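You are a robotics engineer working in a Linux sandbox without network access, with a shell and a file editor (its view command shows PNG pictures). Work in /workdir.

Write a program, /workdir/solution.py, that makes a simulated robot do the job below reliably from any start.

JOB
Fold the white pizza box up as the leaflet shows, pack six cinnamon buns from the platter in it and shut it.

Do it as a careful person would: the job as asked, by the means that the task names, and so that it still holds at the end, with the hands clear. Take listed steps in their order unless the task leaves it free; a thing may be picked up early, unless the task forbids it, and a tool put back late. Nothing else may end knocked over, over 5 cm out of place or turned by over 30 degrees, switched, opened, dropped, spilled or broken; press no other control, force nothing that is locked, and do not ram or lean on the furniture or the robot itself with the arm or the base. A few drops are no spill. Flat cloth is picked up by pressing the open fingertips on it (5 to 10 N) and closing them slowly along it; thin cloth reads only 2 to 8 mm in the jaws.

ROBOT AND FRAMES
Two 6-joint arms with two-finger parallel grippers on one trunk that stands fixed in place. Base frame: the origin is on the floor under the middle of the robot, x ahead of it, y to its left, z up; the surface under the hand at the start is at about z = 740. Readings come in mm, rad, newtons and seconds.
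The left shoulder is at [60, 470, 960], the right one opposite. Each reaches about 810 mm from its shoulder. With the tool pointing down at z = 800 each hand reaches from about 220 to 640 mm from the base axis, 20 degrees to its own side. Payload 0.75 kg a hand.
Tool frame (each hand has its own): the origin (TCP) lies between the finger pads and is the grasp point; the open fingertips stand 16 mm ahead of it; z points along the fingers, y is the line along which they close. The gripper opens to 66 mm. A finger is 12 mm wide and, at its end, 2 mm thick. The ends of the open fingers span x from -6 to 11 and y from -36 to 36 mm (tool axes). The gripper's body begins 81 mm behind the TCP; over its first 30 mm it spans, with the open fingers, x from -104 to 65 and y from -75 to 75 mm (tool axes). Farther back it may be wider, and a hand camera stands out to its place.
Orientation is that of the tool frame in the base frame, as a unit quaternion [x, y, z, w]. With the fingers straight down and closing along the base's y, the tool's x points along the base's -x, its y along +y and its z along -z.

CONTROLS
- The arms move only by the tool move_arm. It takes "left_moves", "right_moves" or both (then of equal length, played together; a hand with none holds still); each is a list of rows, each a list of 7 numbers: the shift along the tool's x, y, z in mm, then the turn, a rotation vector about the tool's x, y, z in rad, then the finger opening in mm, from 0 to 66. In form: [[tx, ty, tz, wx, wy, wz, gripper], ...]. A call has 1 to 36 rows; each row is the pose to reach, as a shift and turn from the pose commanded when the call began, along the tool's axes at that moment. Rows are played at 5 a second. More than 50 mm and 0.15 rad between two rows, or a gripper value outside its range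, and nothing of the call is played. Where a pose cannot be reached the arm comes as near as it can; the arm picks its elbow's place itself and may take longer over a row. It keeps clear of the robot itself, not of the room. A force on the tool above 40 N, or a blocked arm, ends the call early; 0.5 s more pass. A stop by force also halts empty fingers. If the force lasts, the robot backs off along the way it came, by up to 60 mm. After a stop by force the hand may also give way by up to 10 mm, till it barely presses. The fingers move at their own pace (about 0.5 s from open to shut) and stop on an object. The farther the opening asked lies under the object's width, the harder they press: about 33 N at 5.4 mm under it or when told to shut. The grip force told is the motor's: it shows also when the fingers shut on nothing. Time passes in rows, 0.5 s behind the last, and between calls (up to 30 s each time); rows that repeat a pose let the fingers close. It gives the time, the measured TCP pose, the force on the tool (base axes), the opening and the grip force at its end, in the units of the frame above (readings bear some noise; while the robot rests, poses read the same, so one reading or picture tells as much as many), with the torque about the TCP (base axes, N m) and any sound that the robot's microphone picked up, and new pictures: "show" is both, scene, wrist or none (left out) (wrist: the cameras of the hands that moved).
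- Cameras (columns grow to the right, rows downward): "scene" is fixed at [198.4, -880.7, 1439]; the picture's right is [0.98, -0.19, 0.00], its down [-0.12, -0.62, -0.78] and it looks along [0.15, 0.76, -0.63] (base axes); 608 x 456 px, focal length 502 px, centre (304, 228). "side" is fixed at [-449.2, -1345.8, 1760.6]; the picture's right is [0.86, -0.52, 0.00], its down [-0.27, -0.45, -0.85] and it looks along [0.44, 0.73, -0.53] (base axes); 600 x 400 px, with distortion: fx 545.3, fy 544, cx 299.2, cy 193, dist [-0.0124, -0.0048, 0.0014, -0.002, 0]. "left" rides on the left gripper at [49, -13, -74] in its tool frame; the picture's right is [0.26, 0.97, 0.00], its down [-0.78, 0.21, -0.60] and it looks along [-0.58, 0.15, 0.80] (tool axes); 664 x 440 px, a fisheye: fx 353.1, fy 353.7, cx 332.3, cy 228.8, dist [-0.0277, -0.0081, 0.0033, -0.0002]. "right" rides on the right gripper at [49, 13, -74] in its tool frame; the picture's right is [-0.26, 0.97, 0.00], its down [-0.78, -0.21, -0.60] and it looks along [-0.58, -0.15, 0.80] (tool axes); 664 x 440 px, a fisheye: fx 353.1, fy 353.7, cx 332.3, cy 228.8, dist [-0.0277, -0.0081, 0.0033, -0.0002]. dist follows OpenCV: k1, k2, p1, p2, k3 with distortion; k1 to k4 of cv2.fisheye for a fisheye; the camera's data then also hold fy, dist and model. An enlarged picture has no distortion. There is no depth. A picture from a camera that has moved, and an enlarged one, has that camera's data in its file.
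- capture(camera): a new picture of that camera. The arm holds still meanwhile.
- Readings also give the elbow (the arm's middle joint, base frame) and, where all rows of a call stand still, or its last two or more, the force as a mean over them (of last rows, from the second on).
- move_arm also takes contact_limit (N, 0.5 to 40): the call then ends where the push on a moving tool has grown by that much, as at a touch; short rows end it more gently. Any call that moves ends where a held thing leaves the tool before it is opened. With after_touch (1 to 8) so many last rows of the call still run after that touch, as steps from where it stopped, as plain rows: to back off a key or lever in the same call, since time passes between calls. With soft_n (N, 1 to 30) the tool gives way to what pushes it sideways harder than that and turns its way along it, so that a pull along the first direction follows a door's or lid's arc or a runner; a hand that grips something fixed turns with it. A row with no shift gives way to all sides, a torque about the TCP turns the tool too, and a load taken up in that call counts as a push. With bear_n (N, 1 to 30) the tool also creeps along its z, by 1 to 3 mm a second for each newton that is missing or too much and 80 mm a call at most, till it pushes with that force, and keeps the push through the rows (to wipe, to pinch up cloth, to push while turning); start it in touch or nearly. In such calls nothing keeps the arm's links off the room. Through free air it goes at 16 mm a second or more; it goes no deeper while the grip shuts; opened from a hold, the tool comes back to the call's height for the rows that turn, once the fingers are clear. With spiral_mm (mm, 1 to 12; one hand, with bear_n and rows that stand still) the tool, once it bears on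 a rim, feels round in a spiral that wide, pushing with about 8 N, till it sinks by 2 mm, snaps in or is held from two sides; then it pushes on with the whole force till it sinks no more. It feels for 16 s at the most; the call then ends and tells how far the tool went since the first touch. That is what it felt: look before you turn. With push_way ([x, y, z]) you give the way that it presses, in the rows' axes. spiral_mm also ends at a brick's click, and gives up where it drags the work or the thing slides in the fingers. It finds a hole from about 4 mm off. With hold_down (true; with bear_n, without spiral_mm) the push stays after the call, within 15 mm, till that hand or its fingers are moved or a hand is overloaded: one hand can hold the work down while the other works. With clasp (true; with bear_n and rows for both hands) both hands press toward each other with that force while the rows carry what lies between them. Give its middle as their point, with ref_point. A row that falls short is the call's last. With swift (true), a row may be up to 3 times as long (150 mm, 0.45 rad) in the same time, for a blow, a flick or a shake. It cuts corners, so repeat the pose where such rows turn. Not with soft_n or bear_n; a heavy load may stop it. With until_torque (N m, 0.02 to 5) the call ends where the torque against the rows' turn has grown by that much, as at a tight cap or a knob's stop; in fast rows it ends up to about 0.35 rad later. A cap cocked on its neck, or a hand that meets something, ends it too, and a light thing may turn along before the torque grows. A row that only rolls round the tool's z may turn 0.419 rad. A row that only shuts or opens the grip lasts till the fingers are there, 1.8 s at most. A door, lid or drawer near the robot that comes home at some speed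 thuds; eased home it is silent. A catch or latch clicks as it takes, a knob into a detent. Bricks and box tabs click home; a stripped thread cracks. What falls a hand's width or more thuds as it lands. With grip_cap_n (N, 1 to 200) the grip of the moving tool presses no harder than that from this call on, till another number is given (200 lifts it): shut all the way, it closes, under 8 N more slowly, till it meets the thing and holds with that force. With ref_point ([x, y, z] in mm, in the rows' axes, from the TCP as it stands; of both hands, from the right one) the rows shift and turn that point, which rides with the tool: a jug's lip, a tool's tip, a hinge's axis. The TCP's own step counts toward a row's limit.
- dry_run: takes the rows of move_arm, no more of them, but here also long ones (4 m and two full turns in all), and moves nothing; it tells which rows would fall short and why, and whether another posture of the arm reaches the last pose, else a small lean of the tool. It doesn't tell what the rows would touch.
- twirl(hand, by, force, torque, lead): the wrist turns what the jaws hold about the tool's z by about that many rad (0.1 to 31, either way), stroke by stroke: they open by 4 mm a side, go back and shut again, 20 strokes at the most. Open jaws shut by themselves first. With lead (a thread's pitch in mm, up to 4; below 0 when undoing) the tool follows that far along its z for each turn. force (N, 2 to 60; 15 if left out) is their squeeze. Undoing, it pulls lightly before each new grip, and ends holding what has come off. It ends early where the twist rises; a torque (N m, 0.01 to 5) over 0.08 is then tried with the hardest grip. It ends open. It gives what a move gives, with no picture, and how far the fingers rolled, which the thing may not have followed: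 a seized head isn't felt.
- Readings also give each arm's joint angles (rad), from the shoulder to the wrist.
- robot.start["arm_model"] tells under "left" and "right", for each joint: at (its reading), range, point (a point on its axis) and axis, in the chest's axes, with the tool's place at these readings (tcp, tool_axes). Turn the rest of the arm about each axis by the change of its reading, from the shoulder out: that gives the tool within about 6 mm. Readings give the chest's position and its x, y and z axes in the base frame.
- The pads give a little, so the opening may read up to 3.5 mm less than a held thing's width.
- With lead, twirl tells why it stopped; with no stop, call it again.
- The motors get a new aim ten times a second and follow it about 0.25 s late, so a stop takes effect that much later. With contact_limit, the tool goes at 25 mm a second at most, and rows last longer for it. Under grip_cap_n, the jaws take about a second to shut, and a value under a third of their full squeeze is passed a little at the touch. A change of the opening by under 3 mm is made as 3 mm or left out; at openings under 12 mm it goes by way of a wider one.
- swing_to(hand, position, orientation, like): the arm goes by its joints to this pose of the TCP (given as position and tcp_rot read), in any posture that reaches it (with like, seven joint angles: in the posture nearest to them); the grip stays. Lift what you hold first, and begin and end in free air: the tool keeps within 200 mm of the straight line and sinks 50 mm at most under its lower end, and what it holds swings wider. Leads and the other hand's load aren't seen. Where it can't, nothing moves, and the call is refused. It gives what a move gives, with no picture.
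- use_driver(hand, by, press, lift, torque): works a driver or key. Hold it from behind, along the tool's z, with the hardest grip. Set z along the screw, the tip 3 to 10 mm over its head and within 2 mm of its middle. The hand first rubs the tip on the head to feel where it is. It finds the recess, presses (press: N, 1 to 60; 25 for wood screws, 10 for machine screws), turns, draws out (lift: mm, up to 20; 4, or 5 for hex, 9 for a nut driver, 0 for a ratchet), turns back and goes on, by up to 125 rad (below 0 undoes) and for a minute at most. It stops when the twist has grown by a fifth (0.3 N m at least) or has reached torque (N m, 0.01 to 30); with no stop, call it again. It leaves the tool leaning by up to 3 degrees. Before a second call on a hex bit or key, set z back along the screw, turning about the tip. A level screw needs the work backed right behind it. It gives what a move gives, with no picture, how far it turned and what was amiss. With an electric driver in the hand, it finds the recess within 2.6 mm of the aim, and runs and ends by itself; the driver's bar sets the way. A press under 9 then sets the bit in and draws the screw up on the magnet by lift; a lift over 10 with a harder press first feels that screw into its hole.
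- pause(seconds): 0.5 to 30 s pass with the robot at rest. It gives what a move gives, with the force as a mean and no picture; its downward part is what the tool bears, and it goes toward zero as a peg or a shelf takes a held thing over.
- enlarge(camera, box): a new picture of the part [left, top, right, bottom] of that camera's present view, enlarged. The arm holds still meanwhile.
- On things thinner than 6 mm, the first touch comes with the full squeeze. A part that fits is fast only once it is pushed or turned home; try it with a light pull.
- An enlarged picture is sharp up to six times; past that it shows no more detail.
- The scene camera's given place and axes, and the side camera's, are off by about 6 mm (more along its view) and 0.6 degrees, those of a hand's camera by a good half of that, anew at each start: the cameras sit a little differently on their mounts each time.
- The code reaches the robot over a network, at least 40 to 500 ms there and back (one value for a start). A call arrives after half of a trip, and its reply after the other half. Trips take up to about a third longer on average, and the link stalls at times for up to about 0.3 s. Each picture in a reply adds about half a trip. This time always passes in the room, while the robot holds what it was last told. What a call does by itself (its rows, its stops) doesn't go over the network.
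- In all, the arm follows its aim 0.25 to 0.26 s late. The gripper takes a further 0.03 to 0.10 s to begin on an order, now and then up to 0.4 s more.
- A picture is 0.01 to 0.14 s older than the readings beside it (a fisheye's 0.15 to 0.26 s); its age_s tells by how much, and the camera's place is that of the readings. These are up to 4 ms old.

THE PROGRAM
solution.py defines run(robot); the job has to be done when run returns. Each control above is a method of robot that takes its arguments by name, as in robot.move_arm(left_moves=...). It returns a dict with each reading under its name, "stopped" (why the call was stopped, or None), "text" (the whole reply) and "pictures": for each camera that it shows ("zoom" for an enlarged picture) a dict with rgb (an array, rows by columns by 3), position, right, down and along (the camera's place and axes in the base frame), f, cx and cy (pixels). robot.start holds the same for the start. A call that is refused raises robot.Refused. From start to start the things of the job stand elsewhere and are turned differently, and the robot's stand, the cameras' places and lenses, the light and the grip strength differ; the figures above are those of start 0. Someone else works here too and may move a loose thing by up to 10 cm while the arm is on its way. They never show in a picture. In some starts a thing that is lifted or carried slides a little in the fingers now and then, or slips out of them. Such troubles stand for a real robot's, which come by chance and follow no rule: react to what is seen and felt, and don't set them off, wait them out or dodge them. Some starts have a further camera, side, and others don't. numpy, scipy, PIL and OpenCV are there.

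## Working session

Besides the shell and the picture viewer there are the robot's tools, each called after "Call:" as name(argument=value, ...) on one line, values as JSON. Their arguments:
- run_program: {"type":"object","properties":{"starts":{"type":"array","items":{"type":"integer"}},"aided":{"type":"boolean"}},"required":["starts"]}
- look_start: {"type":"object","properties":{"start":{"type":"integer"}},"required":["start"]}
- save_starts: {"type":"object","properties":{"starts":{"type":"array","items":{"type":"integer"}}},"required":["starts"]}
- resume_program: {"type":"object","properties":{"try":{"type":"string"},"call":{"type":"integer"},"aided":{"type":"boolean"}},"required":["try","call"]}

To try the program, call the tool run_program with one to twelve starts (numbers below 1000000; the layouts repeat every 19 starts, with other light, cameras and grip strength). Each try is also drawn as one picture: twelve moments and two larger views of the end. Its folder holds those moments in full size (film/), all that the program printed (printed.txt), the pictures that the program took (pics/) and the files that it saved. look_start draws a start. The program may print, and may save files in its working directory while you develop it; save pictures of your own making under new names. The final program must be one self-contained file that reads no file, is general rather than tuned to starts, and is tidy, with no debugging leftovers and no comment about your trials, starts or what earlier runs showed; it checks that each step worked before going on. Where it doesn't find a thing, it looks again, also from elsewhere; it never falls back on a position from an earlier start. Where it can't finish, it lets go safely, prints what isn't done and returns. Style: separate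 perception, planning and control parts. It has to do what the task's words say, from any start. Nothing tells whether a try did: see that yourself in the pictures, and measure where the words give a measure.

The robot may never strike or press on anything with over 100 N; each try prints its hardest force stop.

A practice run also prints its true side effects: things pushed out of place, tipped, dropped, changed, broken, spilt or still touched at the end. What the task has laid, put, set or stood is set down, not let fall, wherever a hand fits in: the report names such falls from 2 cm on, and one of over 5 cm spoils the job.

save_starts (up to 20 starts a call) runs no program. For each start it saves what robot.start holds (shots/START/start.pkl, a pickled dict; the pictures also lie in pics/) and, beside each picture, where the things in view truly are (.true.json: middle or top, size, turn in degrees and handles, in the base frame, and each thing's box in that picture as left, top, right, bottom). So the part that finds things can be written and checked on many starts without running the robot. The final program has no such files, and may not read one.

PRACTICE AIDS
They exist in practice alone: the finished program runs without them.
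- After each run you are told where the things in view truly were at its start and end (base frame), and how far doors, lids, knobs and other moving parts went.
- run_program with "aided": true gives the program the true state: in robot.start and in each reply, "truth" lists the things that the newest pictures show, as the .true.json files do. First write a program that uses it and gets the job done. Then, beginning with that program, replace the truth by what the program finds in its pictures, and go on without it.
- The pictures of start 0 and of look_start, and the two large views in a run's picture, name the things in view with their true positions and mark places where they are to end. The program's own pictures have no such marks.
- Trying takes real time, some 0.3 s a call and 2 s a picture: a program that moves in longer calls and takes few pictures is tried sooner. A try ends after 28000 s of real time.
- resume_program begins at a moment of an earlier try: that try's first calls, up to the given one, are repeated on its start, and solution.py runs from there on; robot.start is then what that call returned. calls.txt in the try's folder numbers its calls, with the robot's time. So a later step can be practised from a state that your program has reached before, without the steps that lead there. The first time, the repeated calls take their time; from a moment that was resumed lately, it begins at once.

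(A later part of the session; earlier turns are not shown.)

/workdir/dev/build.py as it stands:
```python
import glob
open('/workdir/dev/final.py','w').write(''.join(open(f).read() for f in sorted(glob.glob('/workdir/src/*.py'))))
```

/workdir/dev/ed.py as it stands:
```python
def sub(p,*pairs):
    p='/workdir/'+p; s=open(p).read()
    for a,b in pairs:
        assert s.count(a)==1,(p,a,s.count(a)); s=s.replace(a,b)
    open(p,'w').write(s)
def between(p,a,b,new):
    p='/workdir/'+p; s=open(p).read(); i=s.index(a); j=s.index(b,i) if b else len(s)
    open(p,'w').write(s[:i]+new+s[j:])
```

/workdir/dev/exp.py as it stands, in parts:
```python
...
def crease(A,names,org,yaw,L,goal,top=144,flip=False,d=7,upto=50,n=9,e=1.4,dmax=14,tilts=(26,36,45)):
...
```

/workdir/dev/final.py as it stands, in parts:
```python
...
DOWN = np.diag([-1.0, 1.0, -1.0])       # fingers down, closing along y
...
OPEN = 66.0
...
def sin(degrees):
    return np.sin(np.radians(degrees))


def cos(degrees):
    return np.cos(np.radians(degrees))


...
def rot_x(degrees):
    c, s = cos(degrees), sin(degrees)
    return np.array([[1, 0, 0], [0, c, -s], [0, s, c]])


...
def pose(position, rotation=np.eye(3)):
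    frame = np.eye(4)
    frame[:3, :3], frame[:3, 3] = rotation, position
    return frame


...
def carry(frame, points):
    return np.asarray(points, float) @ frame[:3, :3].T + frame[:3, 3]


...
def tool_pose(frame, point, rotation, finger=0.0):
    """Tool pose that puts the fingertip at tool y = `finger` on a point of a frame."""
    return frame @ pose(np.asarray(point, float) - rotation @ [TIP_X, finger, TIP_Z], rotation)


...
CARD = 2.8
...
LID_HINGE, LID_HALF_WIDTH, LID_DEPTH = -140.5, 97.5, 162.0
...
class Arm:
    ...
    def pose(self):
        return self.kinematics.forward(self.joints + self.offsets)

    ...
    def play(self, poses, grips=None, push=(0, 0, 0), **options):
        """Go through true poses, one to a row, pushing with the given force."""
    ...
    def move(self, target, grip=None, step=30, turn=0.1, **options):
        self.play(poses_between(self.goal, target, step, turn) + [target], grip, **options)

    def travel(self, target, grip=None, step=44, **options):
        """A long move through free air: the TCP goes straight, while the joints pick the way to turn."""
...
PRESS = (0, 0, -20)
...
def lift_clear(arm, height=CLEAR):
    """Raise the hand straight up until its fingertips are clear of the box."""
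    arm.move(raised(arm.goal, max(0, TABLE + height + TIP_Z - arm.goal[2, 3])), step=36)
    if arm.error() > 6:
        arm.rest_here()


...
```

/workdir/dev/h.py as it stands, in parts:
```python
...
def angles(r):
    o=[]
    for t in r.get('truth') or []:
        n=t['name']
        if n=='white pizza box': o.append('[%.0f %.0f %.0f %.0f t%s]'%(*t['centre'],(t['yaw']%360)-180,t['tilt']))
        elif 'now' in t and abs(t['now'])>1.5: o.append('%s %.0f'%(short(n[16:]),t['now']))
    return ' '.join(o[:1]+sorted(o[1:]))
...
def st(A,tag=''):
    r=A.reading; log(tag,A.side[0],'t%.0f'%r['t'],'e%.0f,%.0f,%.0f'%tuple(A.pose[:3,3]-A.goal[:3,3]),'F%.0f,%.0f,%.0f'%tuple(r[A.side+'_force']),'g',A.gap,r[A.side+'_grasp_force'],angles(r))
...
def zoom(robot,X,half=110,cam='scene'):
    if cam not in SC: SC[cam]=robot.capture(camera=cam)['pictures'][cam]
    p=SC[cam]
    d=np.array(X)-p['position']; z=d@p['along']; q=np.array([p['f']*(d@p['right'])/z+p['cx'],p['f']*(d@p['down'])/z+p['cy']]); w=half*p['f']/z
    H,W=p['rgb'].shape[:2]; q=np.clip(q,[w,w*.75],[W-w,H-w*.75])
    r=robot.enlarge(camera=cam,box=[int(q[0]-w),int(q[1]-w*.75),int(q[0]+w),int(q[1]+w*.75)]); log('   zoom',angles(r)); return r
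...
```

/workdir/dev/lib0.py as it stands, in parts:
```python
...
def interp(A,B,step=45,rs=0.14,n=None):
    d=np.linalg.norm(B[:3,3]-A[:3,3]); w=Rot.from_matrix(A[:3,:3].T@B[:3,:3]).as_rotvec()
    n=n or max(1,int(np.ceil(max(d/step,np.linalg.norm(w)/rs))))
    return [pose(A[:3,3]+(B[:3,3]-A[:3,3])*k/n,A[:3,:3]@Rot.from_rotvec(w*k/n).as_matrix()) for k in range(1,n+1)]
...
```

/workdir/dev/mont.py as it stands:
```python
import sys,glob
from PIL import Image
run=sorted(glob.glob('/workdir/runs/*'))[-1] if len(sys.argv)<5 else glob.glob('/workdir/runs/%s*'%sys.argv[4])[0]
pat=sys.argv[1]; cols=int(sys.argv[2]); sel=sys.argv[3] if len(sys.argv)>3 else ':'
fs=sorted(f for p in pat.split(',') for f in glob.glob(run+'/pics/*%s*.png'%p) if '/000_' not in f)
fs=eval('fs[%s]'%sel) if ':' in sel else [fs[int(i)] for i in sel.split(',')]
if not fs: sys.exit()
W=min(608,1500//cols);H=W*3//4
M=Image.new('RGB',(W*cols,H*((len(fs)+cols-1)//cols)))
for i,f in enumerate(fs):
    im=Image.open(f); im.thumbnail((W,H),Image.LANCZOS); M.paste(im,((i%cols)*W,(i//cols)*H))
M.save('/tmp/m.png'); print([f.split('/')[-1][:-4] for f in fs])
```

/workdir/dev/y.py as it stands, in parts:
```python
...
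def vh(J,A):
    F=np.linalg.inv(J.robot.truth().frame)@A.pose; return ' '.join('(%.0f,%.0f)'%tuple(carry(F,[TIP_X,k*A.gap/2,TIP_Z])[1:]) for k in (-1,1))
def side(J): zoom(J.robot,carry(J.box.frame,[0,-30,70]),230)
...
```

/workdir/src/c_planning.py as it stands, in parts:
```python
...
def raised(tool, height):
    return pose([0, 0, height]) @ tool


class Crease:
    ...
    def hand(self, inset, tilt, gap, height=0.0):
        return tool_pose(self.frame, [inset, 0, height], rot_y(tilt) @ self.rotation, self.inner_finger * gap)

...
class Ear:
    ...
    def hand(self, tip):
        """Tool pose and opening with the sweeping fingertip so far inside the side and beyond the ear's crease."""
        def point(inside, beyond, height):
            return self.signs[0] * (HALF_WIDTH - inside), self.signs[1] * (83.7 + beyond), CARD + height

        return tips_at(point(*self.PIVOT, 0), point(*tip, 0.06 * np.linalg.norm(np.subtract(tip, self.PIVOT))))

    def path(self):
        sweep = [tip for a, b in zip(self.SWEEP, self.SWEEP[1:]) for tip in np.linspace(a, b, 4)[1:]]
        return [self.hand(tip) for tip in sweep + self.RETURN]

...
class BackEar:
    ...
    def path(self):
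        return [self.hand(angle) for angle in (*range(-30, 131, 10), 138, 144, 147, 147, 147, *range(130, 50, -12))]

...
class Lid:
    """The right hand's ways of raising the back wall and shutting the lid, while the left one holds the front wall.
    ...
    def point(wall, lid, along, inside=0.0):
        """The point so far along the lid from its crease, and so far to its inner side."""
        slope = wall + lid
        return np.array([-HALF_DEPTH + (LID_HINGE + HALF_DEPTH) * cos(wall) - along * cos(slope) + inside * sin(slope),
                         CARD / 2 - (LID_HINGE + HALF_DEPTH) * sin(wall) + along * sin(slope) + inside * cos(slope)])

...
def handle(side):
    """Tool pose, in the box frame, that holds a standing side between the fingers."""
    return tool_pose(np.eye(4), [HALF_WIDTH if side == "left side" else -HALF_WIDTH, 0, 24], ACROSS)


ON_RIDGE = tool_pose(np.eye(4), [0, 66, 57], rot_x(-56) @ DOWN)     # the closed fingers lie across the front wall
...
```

View /tmp/m.png

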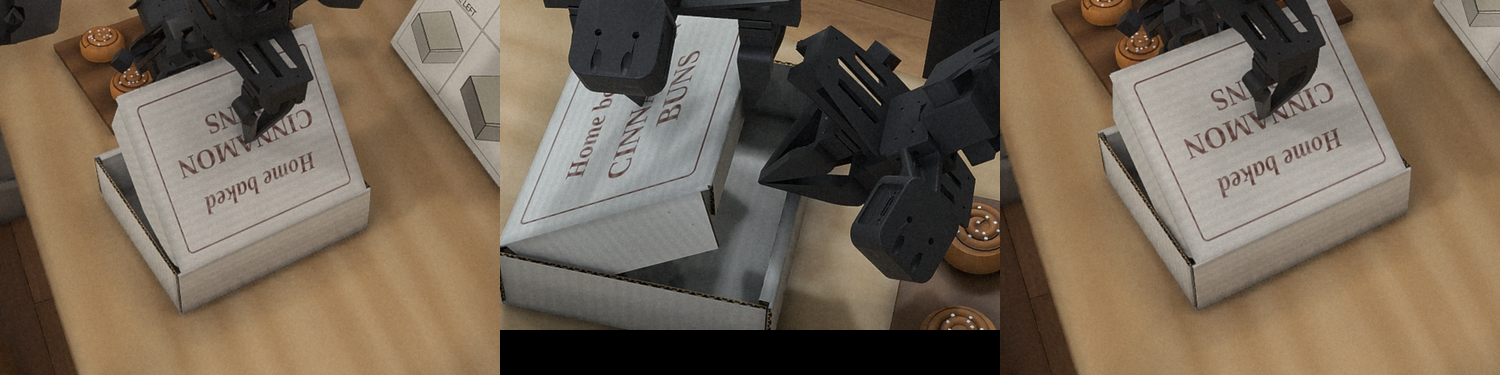

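```bash
cd /workdir && python3 - <<'E'
import sys; sys.path.insert(0,'dev')
from ed import *
between('src/c_planning.py','''    @classmethod
    def from_behind''','def handle(side)','''    @classmethod
    def from_behind(cls, slope, gap=OPEN):
        """The rear finger bears the lid's edge at first, and later presses on its face."""
        wall, lid = min(slope, 90), max(slope - 90, 0)
        inward = 24 * np.array([cos(max(slope, 40)), -sin(max(slope, 40))])
        return cls.hand(cls.point(wall, lid, LID_DEPTH, -CARD / 2) + inward, np.interp(lid, (40, 85), (-50, -25)), 0, -gap / 2)


''')
E
python3 dev/build.py
cat >> dev/y.py <<'E'
def sweep(J,top,gap=OPEN,below=3):
    R=J.right; F=J.frame; a0=J.box.angles['back wall']+.75*J.box.angles['lid']-below
    T=F@Lid.from_behind(a0,gap)
    R.travel(raised(T@pose([0,0,-60]),60),gap); R.move(T@pose([0,0,-60])); R.move(T); st(R,'under')
    P=np.r_[np.arange(a0,top,5),top]
    for k in range(0,len(P),8):
        R.play([F@Lid.from_behind(a,gap) for a in P[k:k+8]]); st(R,'%.0f'%P[k:k+8][-1])
def shut(J):
    R,L=J.right,J.left; F=J.frame
    H=tool_pose(np.eye(4),[0,70,56],rot_x(-50)@DOWN); L.move(raised(L.goal,10)); L.move(raised(F@H,8)); L.move(F@H); L.play([F@H]*2,push=PRESS); st(L,'hold '+vh(J,L))
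    sweep(J,150,0,8); side(J)
    for a in (154,158,162,166,170):
        R.play([F@Lid.from_behind(a+k,0) for k in (-2,0,0)]); st(R,'%d '%a+vh(J,R))
        if a==162: zoom(J.robot,carry(F,[0,70,70]),140,'side')
    side(J)
    L.move(raised(F@H,6)); L.move(F@pose([0,14,8])@H,step=4); L.move(F@pose([0,90,50])@H); st(L,'L off')
def down(J):
    R=J.right; F=J.frame; J.robot.verbose=True
    for a in (173,176,179):
        R.play([F@Lid.from_behind(a,0)]*2)
    R.play([F@Lid.from_behind(180,0)]*3,push=(0,0,-8)); st(R,'down '+vh(J,R)); side(J)
    R.move(raised(R.goal,12),step=2); st(R,'ease')
    R.move(raised(R.goal,30),step=4); st(R,'ease')
    lift_clear(R,190); J.robot.pause(seconds=3); side(J)
E
```

```text
(no output)
```

Call:
resume_program(try="065_start12", call=915, aided=true)

```text
start 12: the program ran to its end; ended at 1689 s after 19 calls; force stops 1, the hardest at 40 N; side effects: buns box lid is still touched; buns box roll is still touched; buns box flap is still touched; picture: runs/067_start12/film.png
truly, at the start (base frame, mm): white pizza box middle [437.0, -230.0, 741.0], turned -178.0 degrees; cinnamon bun middle [392.0, 38.0, 762.0], turned 165.0 degrees; white pizza box inside top [437.0, -231.0, 743.0], turned -178.0 degrees; cinnamon bun middle [561.0, 63.0, 762.0], turned 73.0 degrees; cinnamon bun middle [477.0, 50.0, 762.0], turned -61.0 degrees; cinnamon bun middle [548.0, 146.0, 762.0], turned 6.0 degrees; cinnamon bun middle [380.0, 121.0, 762.0], turned 98.0 degrees; cinnamon bun middle [464.0, 133.0, 762.0], turned -128.0 degrees; white pizza box right front ear middle [305.0, -122.0, 741.0], turned to -0.0 degrees (shut 90.0, open 0.0); white pizza box right side middle [309.0, -234.0, 741.0], turned to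 0.0 degrees (shut 90.0, open 0.0); white pizza box front wall middle [433.0, -116.0, 741.0], turned to -0.0 degrees (shut 90.0, open 0.0); white pizza box wall top middle [432.0, -86.0, 741.0], turned to -0.0 degrees (shut 90.0, open 0.0); white pizza box inner wall middle [431.0, -57.0, 741.0], turned to -0.0 degrees (shut 90.0, open 0.0); white pizza box right back ear middle [314.0, -347.0, 741.0], turned to 0.0 degrees (shut 90.0, open 0.0); white pizza box back wall middle [441.0, -343.0, 741.0], turned to -0.0 degrees (shut 90.0, open 0.0); platter middle [470.0, 92.0, 745.0], turned -82.0 degrees
truly, at the end (base frame, mm): white pizza box middle [437.0, -168.0, 741.0], turned -170.0 degrees; cinnamon bun middle [392.0, 38.0, 762.0], turned 165.0 degrees; white pizza box inside top [437.0, -170.0, 743.0], turned -170.0 degrees; cinnamon bun middle [561.0, 63.0, 762.0], turned 73.0 degrees; cinnamon bun middle [477.0, 50.0, 762.0], turned -61.0 degrees; cinnamon bun middle [548.0, 146.0, 762.0], turned 6.0 degrees; cinnamon bun middle [380.0, 121.0, 762.0], turned 98.0 degrees; cinnamon bun middle [464.0, 133.0, 762.0], turned -128.0 degrees; white pizza box wall top middle [422.0, -86.0, 795.0], turned to 89.6 degrees (shut 90.0, open 0.0); white pizza box inner wall middle [423.0, -89.0, 768.0], turned to 89.6 degrees (shut 90.0, open 0.0); white pizza box front wall middle [422.0, -82.0, 768.0], turned to 89.5 degrees (shut 90.0, open 0.0); white pizza box lid flap middle [424.0, -98.0, 856.0], turned to 64.5 degrees (shut 90.0, open 0.0); white pizza box lid middle [440.0, -187.0, 832.0], turned to 68.1 degrees (shut 90.0, open 0.0); white pizza box left lid wing middle [534.0, -158.0, 815.0], turned to 88.5 degrees (shut 90.0, open 0.0); white pizza box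 right lid wing middle [342.0, -191.0, 815.0], turned to 89.8 degrees (shut 90.0, open 0.0); white pizza box left side middle [537.0, -150.0, 768.0], turned to 89.2 degrees (shut 90.0, open 0.0)
truly, parts that move: white pizza box right front ear turns from 90 (shut) to 0 (open) degrees: -0 at the start, -0 to 90 on the way, 89.6 at the end; white pizza box right side turns from 90 (shut) to 0 (open) degrees: 0 at the start, 0 to 89 on the way, 89 at the end; white pizza box front wall turns from 90 (shut) to 0 (open) degrees: -0 at the start, -0 to 90.5 on the way, 89.5 at the end; white pizza box wall top turns from 90 (shut) to 0 (open) degrees: -0 at the start, -0 to 90.5 on the way, 89.6 at the end; white pizza box inner wall turns from 90 (shut) to 0 (open) degrees: -0 at the start, -0 to 95.4 on the way, 89.6 at the end; white pizza box right back ear turns from 90 (shut) to 0 (open) degrees: 0 at the start, 0 to 0 on the way, 0 at the end; white pizza box back wall turns from 90 (shut) to 0 (open) degrees: -0 at the start, -0 to -0 on the way, -0 at the end; white pizza box left side turns from 90 (shut) to 0 (open) degrees: 89 at the start, 89 to 89.2 on the way, 89.2 at the end
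```

```bash
cd /workdir && dev/M 60 | sed -E 's/ (lbe|rbe|llw|rlw|iw|wt|rfe) (8[0-9]|9[0-9])//g' | cut -c1-160; python3 dev/mont.py zoom 3
```

```text
runs/067_start12
== shut
hold (62,54) (62,54) l t1668 e3,0,-2 F-2,2,21 g 0.0 0.0 [431 -170 741 9 t0] lf 73 
   rezero r 1,-3,-1
under r t1674 e1,4,2 F3,-0,4 g 0.6 0.1 [431 -170 741 9 t0] l 11 lf 73 
73 r t1676 e-0,3,2 F9,-2,-4 g 0.6 0.1 [431 -170 741 9 t0] l 15 lf 74 
113 r t1678 e-2,1,1 F-0,-1,3 g 0.6 0.0 [431 -170 741 9 t0] l 22 lf 74 
150 r t1681 e-1,1,3 F-8,-6,2 g 0.6 0.0 [431 -170 741 9 t0] l 58 lf 74 
   zoom [431 -170 741 9 t0] l 58 lf 74 
154 (30,123) (30,123) r t1683 e-1,0,6 F-9,-9,8 g 0.6 0.1 [431 -170 741 9 t0] l 61 lf 73 
158 (28,120) (28,121) r t1685 e0,-6,12 F-14,-17,16 g 0.8 0.2 [431 -170 741 9 t0] l 66 lf 68 
162 (27,118) (27,119) r t1686 e4,-8,19 F-20,-23,22 g 0.6 0.0 [435 -168 741 10 t0] l 69 lf 64
   zoom [435 -168 741 10 t0] l 69 lf 64
  . 933 r t1688 F4,0,2 g 0.8 0.3 stopped in row 2 (right hand): the force on the tool passed its limit at 40 N (the readings are from  [437 -168 741 1
final.Stopped: stopped in row 2 (right hand): the force on the tool passed its limit at 40 N (the readings are from after the stop); the commanded pos
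   zoom [437 -168 741 10 t0] l 68 lf 64
['1010_zoom', '1015_zoom', '1017_zoom']
```

View /tmp/m.png

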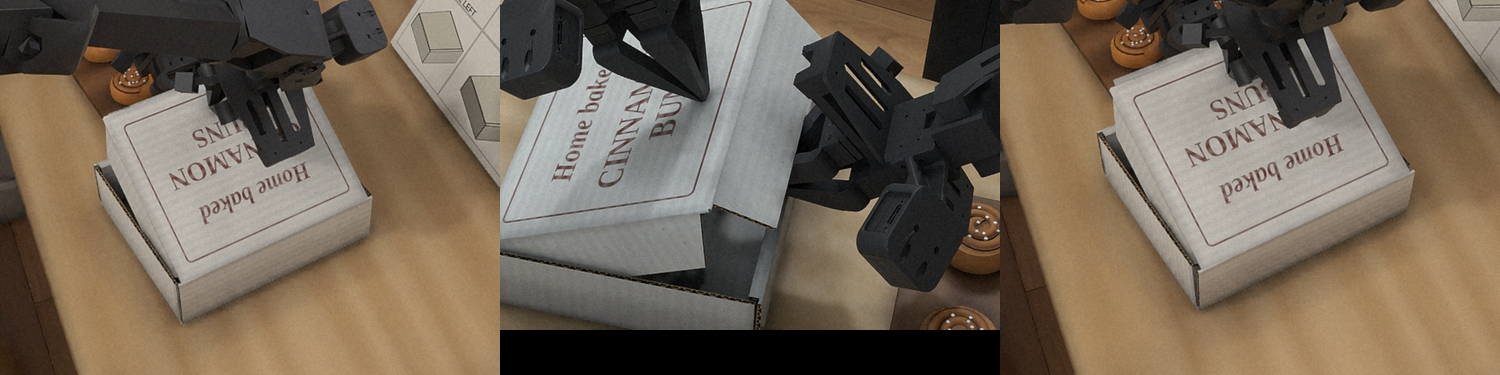

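```bash
cd /workdir
python3 - <<'E'
import sys; sys.path.insert(0,'dev')
from ed import *
between('src/c_planning.py','''    @classmethod
    def from_behind''','def handle(side)','''    @classmethod
    def from_behind(cls, slope, gap=OPEN):
        """The rear finger bears the lid's edge at first, and later presses on its face, nearer and nearer to the crease."""
        wall, lid = min(slope, 90), max(slope - 90, 0)
        inward = np.interp(lid, (0, 55), (24, 72)) * np.array([cos(max(slope, 40)), -sin(max(slope, 40))])
        return cls.hand(cls.point(wall, lid, LID_DEPTH, -CARD / 2) + inward, np.interp(lid, (20, 70), (-50, -20)), 0, -gap / 2)

    @classmethod
    def at_flap(cls, lid, flap):
        """The left hand's closed fingertips on the flap's outer face."""
        v, height = cls.point(90, lid, LID_DEPTH + 32 * cos(flap) + CARD, 32 * sin(flap))
        return cls.hand((v, max(height, 62)), 55)


''')
E
python3 dev/build.py
cat >> dev/y.py <<'E'
def shut(J):
    R,L=J.right,J.left; F=J.frame
    sweep(J,150,0,8); st(R,vh(J,R))
    L.move(raised(F@ON_RIDGE,8)); st(L,'up'); 
    v,h=Lid.point(90,60,162+32*cos(106),32*sin(106))
    L.play([F@Lid.hand(p,55) for p in ((90,68),(112,80),(118,h),(118,h))]); st(L,'before '+vh(J,L))
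    L.move(F@Lid.at_flap(60,106),step=8); st(L,'tuck '+vh(J,L)); zoom(J.robot,carry(F,[0,70,70]),140,'side')
    for a in (65,70,75,79,82):
        R.play([F@Lid.from_behind(90+a,0)]*2); st(R,'%d '%a+vh(J,R)); L.play([F@Lid.at_flap(a,106)]*2); st(L,'   '+vh(J,L))
    zoom(J.robot,carry(F,[0,70,70]),140,'side')
    L.move(F@pose([0,40,4])@Lid.at_flap(82,106),step=8); L.move(F@pose([0,90,50])@ON_RIDGE); st(L,'L off')
def down(J):
    R=J.right; F=J.frame; J.robot.verbose=True
    for a in (175,178):
        R.play([F@Lid.from_behind(a,0)]*2)
    R.play([F@Lid.from_behind(180,0)]*3,push=(0,0,-10)); st(R,'down '+vh(J,R)); side(J)
    R.move(raised(R.goal,8),step=2); st(R,'ease')
    R.move(raised(R.goal,20),step=4); st(R,'ease')
    lift_clear(R,190); J.robot.pause(seconds=3); side(J)
E
```

```text
(no output)
```

Call:
resume_program(try="065_start12", call=915, aided=true)

```text
start 12: the program ran to its end; ended at 1716 s after 36 calls; force stops 0; side effects: none; picture: runs/068_start12/film.png
truly, at the start (base frame, mm): white pizza box middle [437.0, -230.0, 741.0], turned -178.0 degrees; cinnamon bun middle [392.0, 38.0, 762.0], turned 165.0 degrees; white pizza box inside top [437.0, -231.0, 743.0], turned -178.0 degrees; cinnamon bun middle [561.0, 63.0, 762.0], turned 73.0 degrees; cinnamon bun middle [477.0, 50.0, 762.0], turned -61.0 degrees; cinnamon bun middle [548.0, 146.0, 762.0], turned 6.0 degrees; cinnamon bun middle [380.0, 121.0, 762.0], turned 98.0 degrees; cinnamon bun middle [464.0, 133.0, 762.0], turned -128.0 degrees; white pizza box right front ear middle [305.0, -122.0, 741.0], turned to -0.0 degrees (shut 90.0, open 0.0); white pizza box right side middle [309.0, -234.0, 741.0], turned to 0.0 degrees (shut 90.0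, open 0.0); white pizza box front wall middle [433.0, -116.0, 741.0], turned to -0.0 degrees (shut 90.0, open 0.0); white pizza box wall top middle [432.0, -86.0, 741.0], turned to -0.0 degrees (shut 90.0, open 0.0); white pizza box inner wall middle [431.0, -57.0, 741.0], turned to -0.0 degrees (shut 90.0, open 0.0); white pizza box right back ear middle [314.0, -347.0, 741.0], turned to 0.0 degrees (shut 90.0, open 0.0); white pizza box back wall middle [441.0, -343.0, 741.0], turned to -0.0 degrees (shut 90.0, open 0.0); platter middle [470.0, 92.0, 745.0], turned -82.0 degrees
truly, at the end (base frame, mm): white pizza box middle [433.0, -168.0, 741.0], turned -170.0 degrees; cinnamon bun middle [392.0, 38.0, 762.0], turned 165.0 degrees; white pizza box inside top [434.0, -170.0, 743.0], turned -170.0 degrees; cinnamon bun middle [561.0, 63.0, 762.0], turned 73.0 degrees; cinnamon bun middle [477.0, 50.0, 762.0], turned -61.0 degrees; cinnamon bun middle [548.0, 146.0, 762.0], turned 6.0 degrees; cinnamon bun middle [380.0, 121.0, 762.0], turned 98.0 degrees; cinnamon bun middle [464.0, 133.0, 762.0], turned -128.0 degrees; white pizza box lid flap middle [443.0, -225.0, 934.0], turned to 91.9 degrees (shut 90.0, open 0.0); white pizza box wall top middle [419.0, -86.0, 795.0], turned to 83.8 degrees (shut 90.0, open 0.0); white pizza box front wall middle [419.0, -83.0, 768.0], turned to 89.5 degrees (shut 90.0, open 0.0); white pizza box inner wall middle [420.0, -90.0, 769.0], turned to 95.4 degrees (shut 90.0, open 0.0); white pizza box lid middle [450.0, -267.0, 861.0], turned to 54.2 degrees (shut 90.0, open 0.0); white pizza box right front ear middle [348.0, -98.0, 768.0], turned to 89.6 degrees (shut 90.0, open 0.0); white pizza box left lid wing middle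 [542.0, -230.0, 859.0], turned to 88.5 degrees (shut 90.0, open 0.0); white pizza box right lid wing middle [351.0, -262.0, 859.0], turned to 89.9 degrees (shut 90.0, open 0.0)
truly, parts that move: white pizza box right front ear turns from 90 (shut) to 0 (open) degrees: -0 at the start, -0 to 90 on the way, 89.6 at the end; white pizza box right side turns from 90 (shut) to 0 (open) degrees: 0 at the start, 0 to 89 on the way, 89 at the end; white pizza box front wall turns from 90 (shut) to 0 (open) degrees: -0 at the start, -0 to 90.5 on the way, 89.5 at the end; white pizza box wall top turns from 90 (shut) to 0 (open) degrees: -0 at the start, -0 to 84.6 on the way, 83.8 at the end; white pizza box inner wall turns from 90 (shut) to 0 (open) degrees: -0 at the start, -0 to 95.4 on the way, 95.4 at the end; white pizza box right back ear turns from 90 (shut) to 0 (open) degrees: 0 at the start, 0 to 0 on the way, 0 at the end; white pizza box back wall turns from 90 (shut) to 0 (open) degrees: -0 at the start, -0 to 90.5 on the way, 86 at the end; white pizza box left side turns from 90 (shut) to 0 (open) degrees: 89 at the start, 89 to 89.6 on the way, 89.6 at the end
```

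```bash
cd /workdir && dev/M 60 | sed -E 's/ (lbe|rbe|llw|rlw|iw|wt|rfe) (8[0-9]|9[0-9])//g' | cut -c1-160; python3 dev/mont.py zoom 4
```

```text
runs/068_start12
== shut
under r t1668 e1,2,1 F2,-0,3 g 0.6 0.1 [433 -173 741 9 t0] l 11 lf 73 
73 r t1671 e1,-0,1 F12,-2,-3 g 0.6 0.1 [433 -173 741 9 t0] l 15 lf 73 
113 r t1673 e1,-2,2 F2,-0,3 g 0.6 0.0 [433 -173 741 9 t0] l 21 lf 74 
150 r t1676 e2,1,2 F-8,-5,3 g 0.8 0.6 [433 -173 741 9 t0] l 58 lf 74 
(-13,104) (-12,104) r t1676 e2,1,2 F-8,-5,3 g 0.8 0.6 [433 -173 741 9 t0] l 58 lf 74 
up l t1677 e1,-1,2 F1,-2,-6 g 0.6 0.1 [433 -171 741 9 t0] l 58 lf 74 
before (111,106) (112,106) l t1679 e0,-0,1 F7,-9,-6 g 0.6 0.1 [433 -171 741 9 t0] bw 90 l 58 lf 74 
tuck (63,95) (63,95) l t1681 e4,7,-12 F-11,15,1 g 0.0 0.0 [434 -170 741 9 t0] l 57 lf 102 
   zoom [434 -170 741 9 t0] l 57 lf 102 
65 (-15,104) (-15,104) r t1684 e4,-1,10 F-8,-7,11 g 0.0 25.6 [435 -169 741 9 t0] l 57 lf 103 
   (63,87) (64,87) l t1685 e5,4,-6 F0,2,2 g 0.2 0.0 [435 -169 741 9 t0] l 60 lf 105 
70 (-11,98) (-11,98) r t1686 e5,1,11 F-10,-9,11 g 0.0 26.0 [436 -168 741 9 t0] l 62 lf 105 
   (66,75) (66,75) l t1687 e6,5,-5 F2,-1,2 g 0.2 0.0 [436 -168 741 9 t0] l 64 lf 105 
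75 (-7,91) (-7,91) r t1688 e5,2,11 F-2,-1,12 g 0.0 25.7 [436 -168 741 9 t0] l 67 lf 105 
   (68,60) (69,60) l t1690 e5,5,-5 F0,1,2 g 0.4 0.1 [435 -169 741 9 t0] l 70 lf 106 
79 (-4,84) (-4,84) r t1691 e5,2,10 F2,1,12 g 0.0 25.9 [435 -169 741 9 t0] l 72 lf 106 
   (69,57) (69,57) l t1692 e4,5,-5 F0,1,3 g 0.0 0.1 [435 -169 741 9 t0] l 72 lf 106 
82 (-4,74) (-4,74) r t1693 e4,1,5 F3,0,4 g 0.0 25.4 [435 -169 741 9 t0] bw 89 l 80 lf 110 
   (68,58) (68,58) l t1695 e5,4,-4 F-9,12,4 g 0.4 0.1 [435 -169 741 9 t0] bw 89 l 81 lf 112 
   zoom [435 -169 741 9 t0] bw 89 l 81 lf 112 
L off l t1699 e2,-0,1 F9,-9,-6 g 0.6 0.1 [435 -169 741 9 t0] bw 89 l 82 lf 94 
CKPT shut call 940 t1700 real 56 [435 -169 741 9 t0] bw 89 l 82 lf 94 
== down
  . 941 r t1701 F2,0,5 g 0.0 26.0   [435 -169 741 9 t0] bw 89 l 85 lf 93 
  . 942 r t1702 F3,1,4 g 0.0 25.6   [435 -169 741 9 t0] bw 89 l 88 lf 92 
  . 943 r t1704 F-0,-1,7 g 0.0 25.8   [434 -170 741 9 t0] bw 89 l 93 lf 92 
down (-4,54) (-4,54) r t1704 e0,-0,-3 F-0,-1,7 g 0.0 25.8 [434 -170 741 9 t0] bw 89 l 93 lf 92 
   zoom [434 -170 741 9 t0] bw 89 l 93 lf 92 
  . 946 r t1706 F-0,-1,-5 g 0.0 26.0   [434 -170 741 9 t0] bw 88 l 87 lf 92 
ease r t1706 e1,1,2 F-0,-1,-5 g 0.0 26.0 [434 -170 741 9 t0] bw 88 l 87 lf 92 
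  . 947 r t1708 F-0,-2,-6 g 0.0 26.0   [434 -170 742 10 t0] bw 86 l 76 lf 92 
ease r t1708 e1,0,2 F-0,-2,-6 g 0.0 26.0 [434 -170 742 10 t0] bw 86 l 76 lf 92 
  . 948 r t1710 F1,-1,-6 g 0.0 25.9   [433 -168 741 10 t0] l 54 lf 92 
   zoom [433 -168 741 10 t0] l 54 lf 92 
CKPT down call 951 t1716 real 20 [433 -168 741 10 t0] l 54 lf 92 
['1009_zoom', '1020_zoom', '1028_zoom', '1033_zoom']
```

View /tmp/m.png

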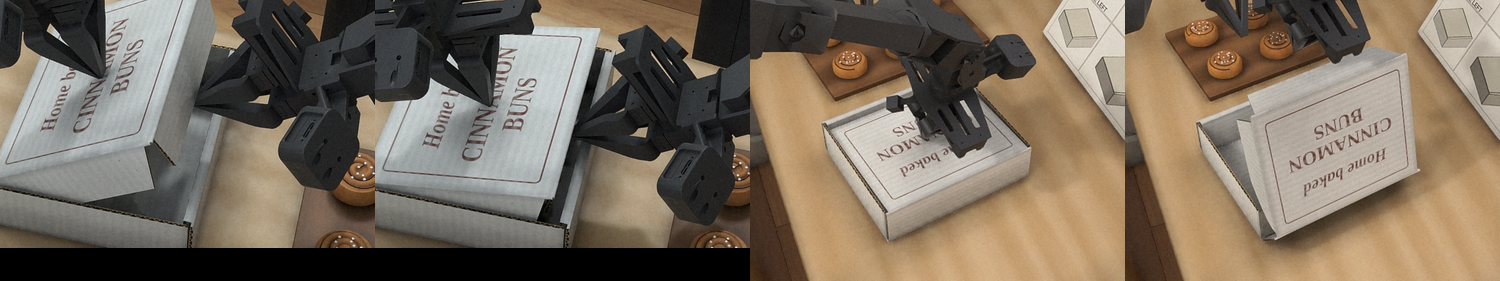

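```bash
cd /workdir
grep -hE 'top tilt|look' runs/061_start12/log.txt | sed -E 's/.*(top tilt.*)/\1/; s/^look.* a-?[0-9.]+,-?[0-9.]+/   ->/' | tr '\n' ' ' | cut -c1-1500; echo; grep -hE 'top tilt|look' runs/059_start12/log.txt | sed -E 's/.*(top tilt.*)/\1/; s/^look.* a-?[0-9.]+,-?[0-9.]+/   ->/' | tr '\n' ' ' | cut -c1-500
```

```text
   -> wt 90/84 iw 90/95    -> wt 90/84 iw 90/95    -> wt 90/84 iw 90/95 rbe 82/81    -> wt 90/84 iw 90/95    -> wt 90/84 iw 90/95 rbe 86/86    -> wt 90/84 top tilt 54 g 42 lf 57    -> wt 90/84 lf 23/24 top tilt 54 g 35 lf 88    -> wt 90/84 iw 90/95 lf 45/45 top tilt 28 g 2 lf 116    -> wt 90/84 iw 90/95 lf 60/60 top tilt 42 g 9 lf 164    -> wt 90/84 lf 86/87 top tilt 42 g 8 lf 166    -> wt 90/84 lf 91/92    -> wt 90/84 top tilt 28 g 29 llw 7    -> wt 90/84 llw 6/7 top tilt 54 g 41 llw 64    -> wt 90/84 llw 32/31 top tilt 41 g 2 llw 129    -> wt 90/84 llw 68/67 top tilt 42 g 9 llw 168    -> wt 90/84 llw 89/89    -> wt 89/84 iw 90/95    ->  top tilt 16 g 41 rlw 3    -> rlw 3/3 top tilt 54 g 41 rlw 62    -> rlw 29/29 top tilt 41 g 4 rlw 124    -> rlw 63/63 top tilt 42 g 41 rlw 50    -> rlw 44/44 top tilt 28 g 2 rlw 116    -> rlw 57/57 top tilt 42 g 9 rlw 151    -> rlw 79/79 top tilt 42 g 10 rlw 165    -> rlw 90/90 

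   -> wt 90/84 iw 90/95    -> wt 90/84 iw 90/95 rbe -3/-3 lbe 87/87    ->  top tilt 54 g 42 lf 56    -> lf 27/24 top tilt 54 g 35 lf 85    -> lf 42/42 top tilt 28 g 3 lf 112    -> lf 58/58 top tilt 42 g 9 lf 158    -> lf 83/83 top tilt 42 g 9 lf 163    -> lf 92/92    ->  top tilt 16 g 30 llw 0    -> llw 10/0 top tilt 41 g 0 llw 0    -> llw 2/0 top tilt 16 g 28 llw 0    -> llw 10/0 top tilt 16 g 30 llw 1    -> llw 5/1 top tilt 16 g 30 llw 1    -> llw 9/1 top tilt 16 g 29 llw 1    -> llw 4/1 top t
```

```bash
cd /workdir && grep -n -B7 -A9 'g 41 rlw 50' runs/061_start12/log.txt | sed -E 's/ (lbe|rbe|llw|iw|wt|rfe|lfe|fw|ls|rs) (8[0-9]|9[0-9])//g' | cut -c1-210
```

```text
47-look 817 r t1495 [409 -193 -1] d3,-2,-0 z-0.0 a-0.0,0.0 rlw 29/29
48-   down e0.8,2.5,0.2 F22 h2.9,0.6
49-   top tilt 41 g 4 rlw 124
50-  . 829 r t1518 F-6,-2,4 g 60.8 0.0 stopped in row 15 (right hand): the force on the tool passed its limit at 51 N (the readings are fro  [409 -192 742 0 t0] lf 92 rlw 63
51-look 831 r t1520 [409 -192 0] d4,-3,-0 z-0.3 a-0.0,0.0 rlw 63/63
52-   down e1.2,-0.1,0.1 F24 h2.7,0.1
53-  . 838 r t1532 F6,1,5 g 40.8 7.9 stopped in row 12 (right hand): the force on the tool passed its limit at 40 N (the readings are fro  [418 -180 742 6 t0] lf 92 rlw 50
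54:   top tilt 42 g 41 rlw 50
55-look 841 r t1536 [419 -180 6] d3,-2,-1 z-0.0 a0.0,0.0 rlw 44/44
56-   down e4.3,0.1,-0.3 F14 h2.8,0.1
57-   top tilt 28 g 2 rlw 116
58-look 854 r t1560 [426 -177 7] d3,-3,-0 z-0.2 a-0.0,0.0 rlw 57/57
59-   down e3.1,0.2,0.2 F19 h3.1,0.0
60-   top tilt 42 g 9 rlw 151
61-look 864 r t1578 [430 -172 9] d4,-2,-0 z-0.4 a-0.0,0.0 rlw 79/79
62-   down e3.3,0.1,0.3 F17 h3.1,0.5
63-   top tilt 42 g 10 rlw 165
```

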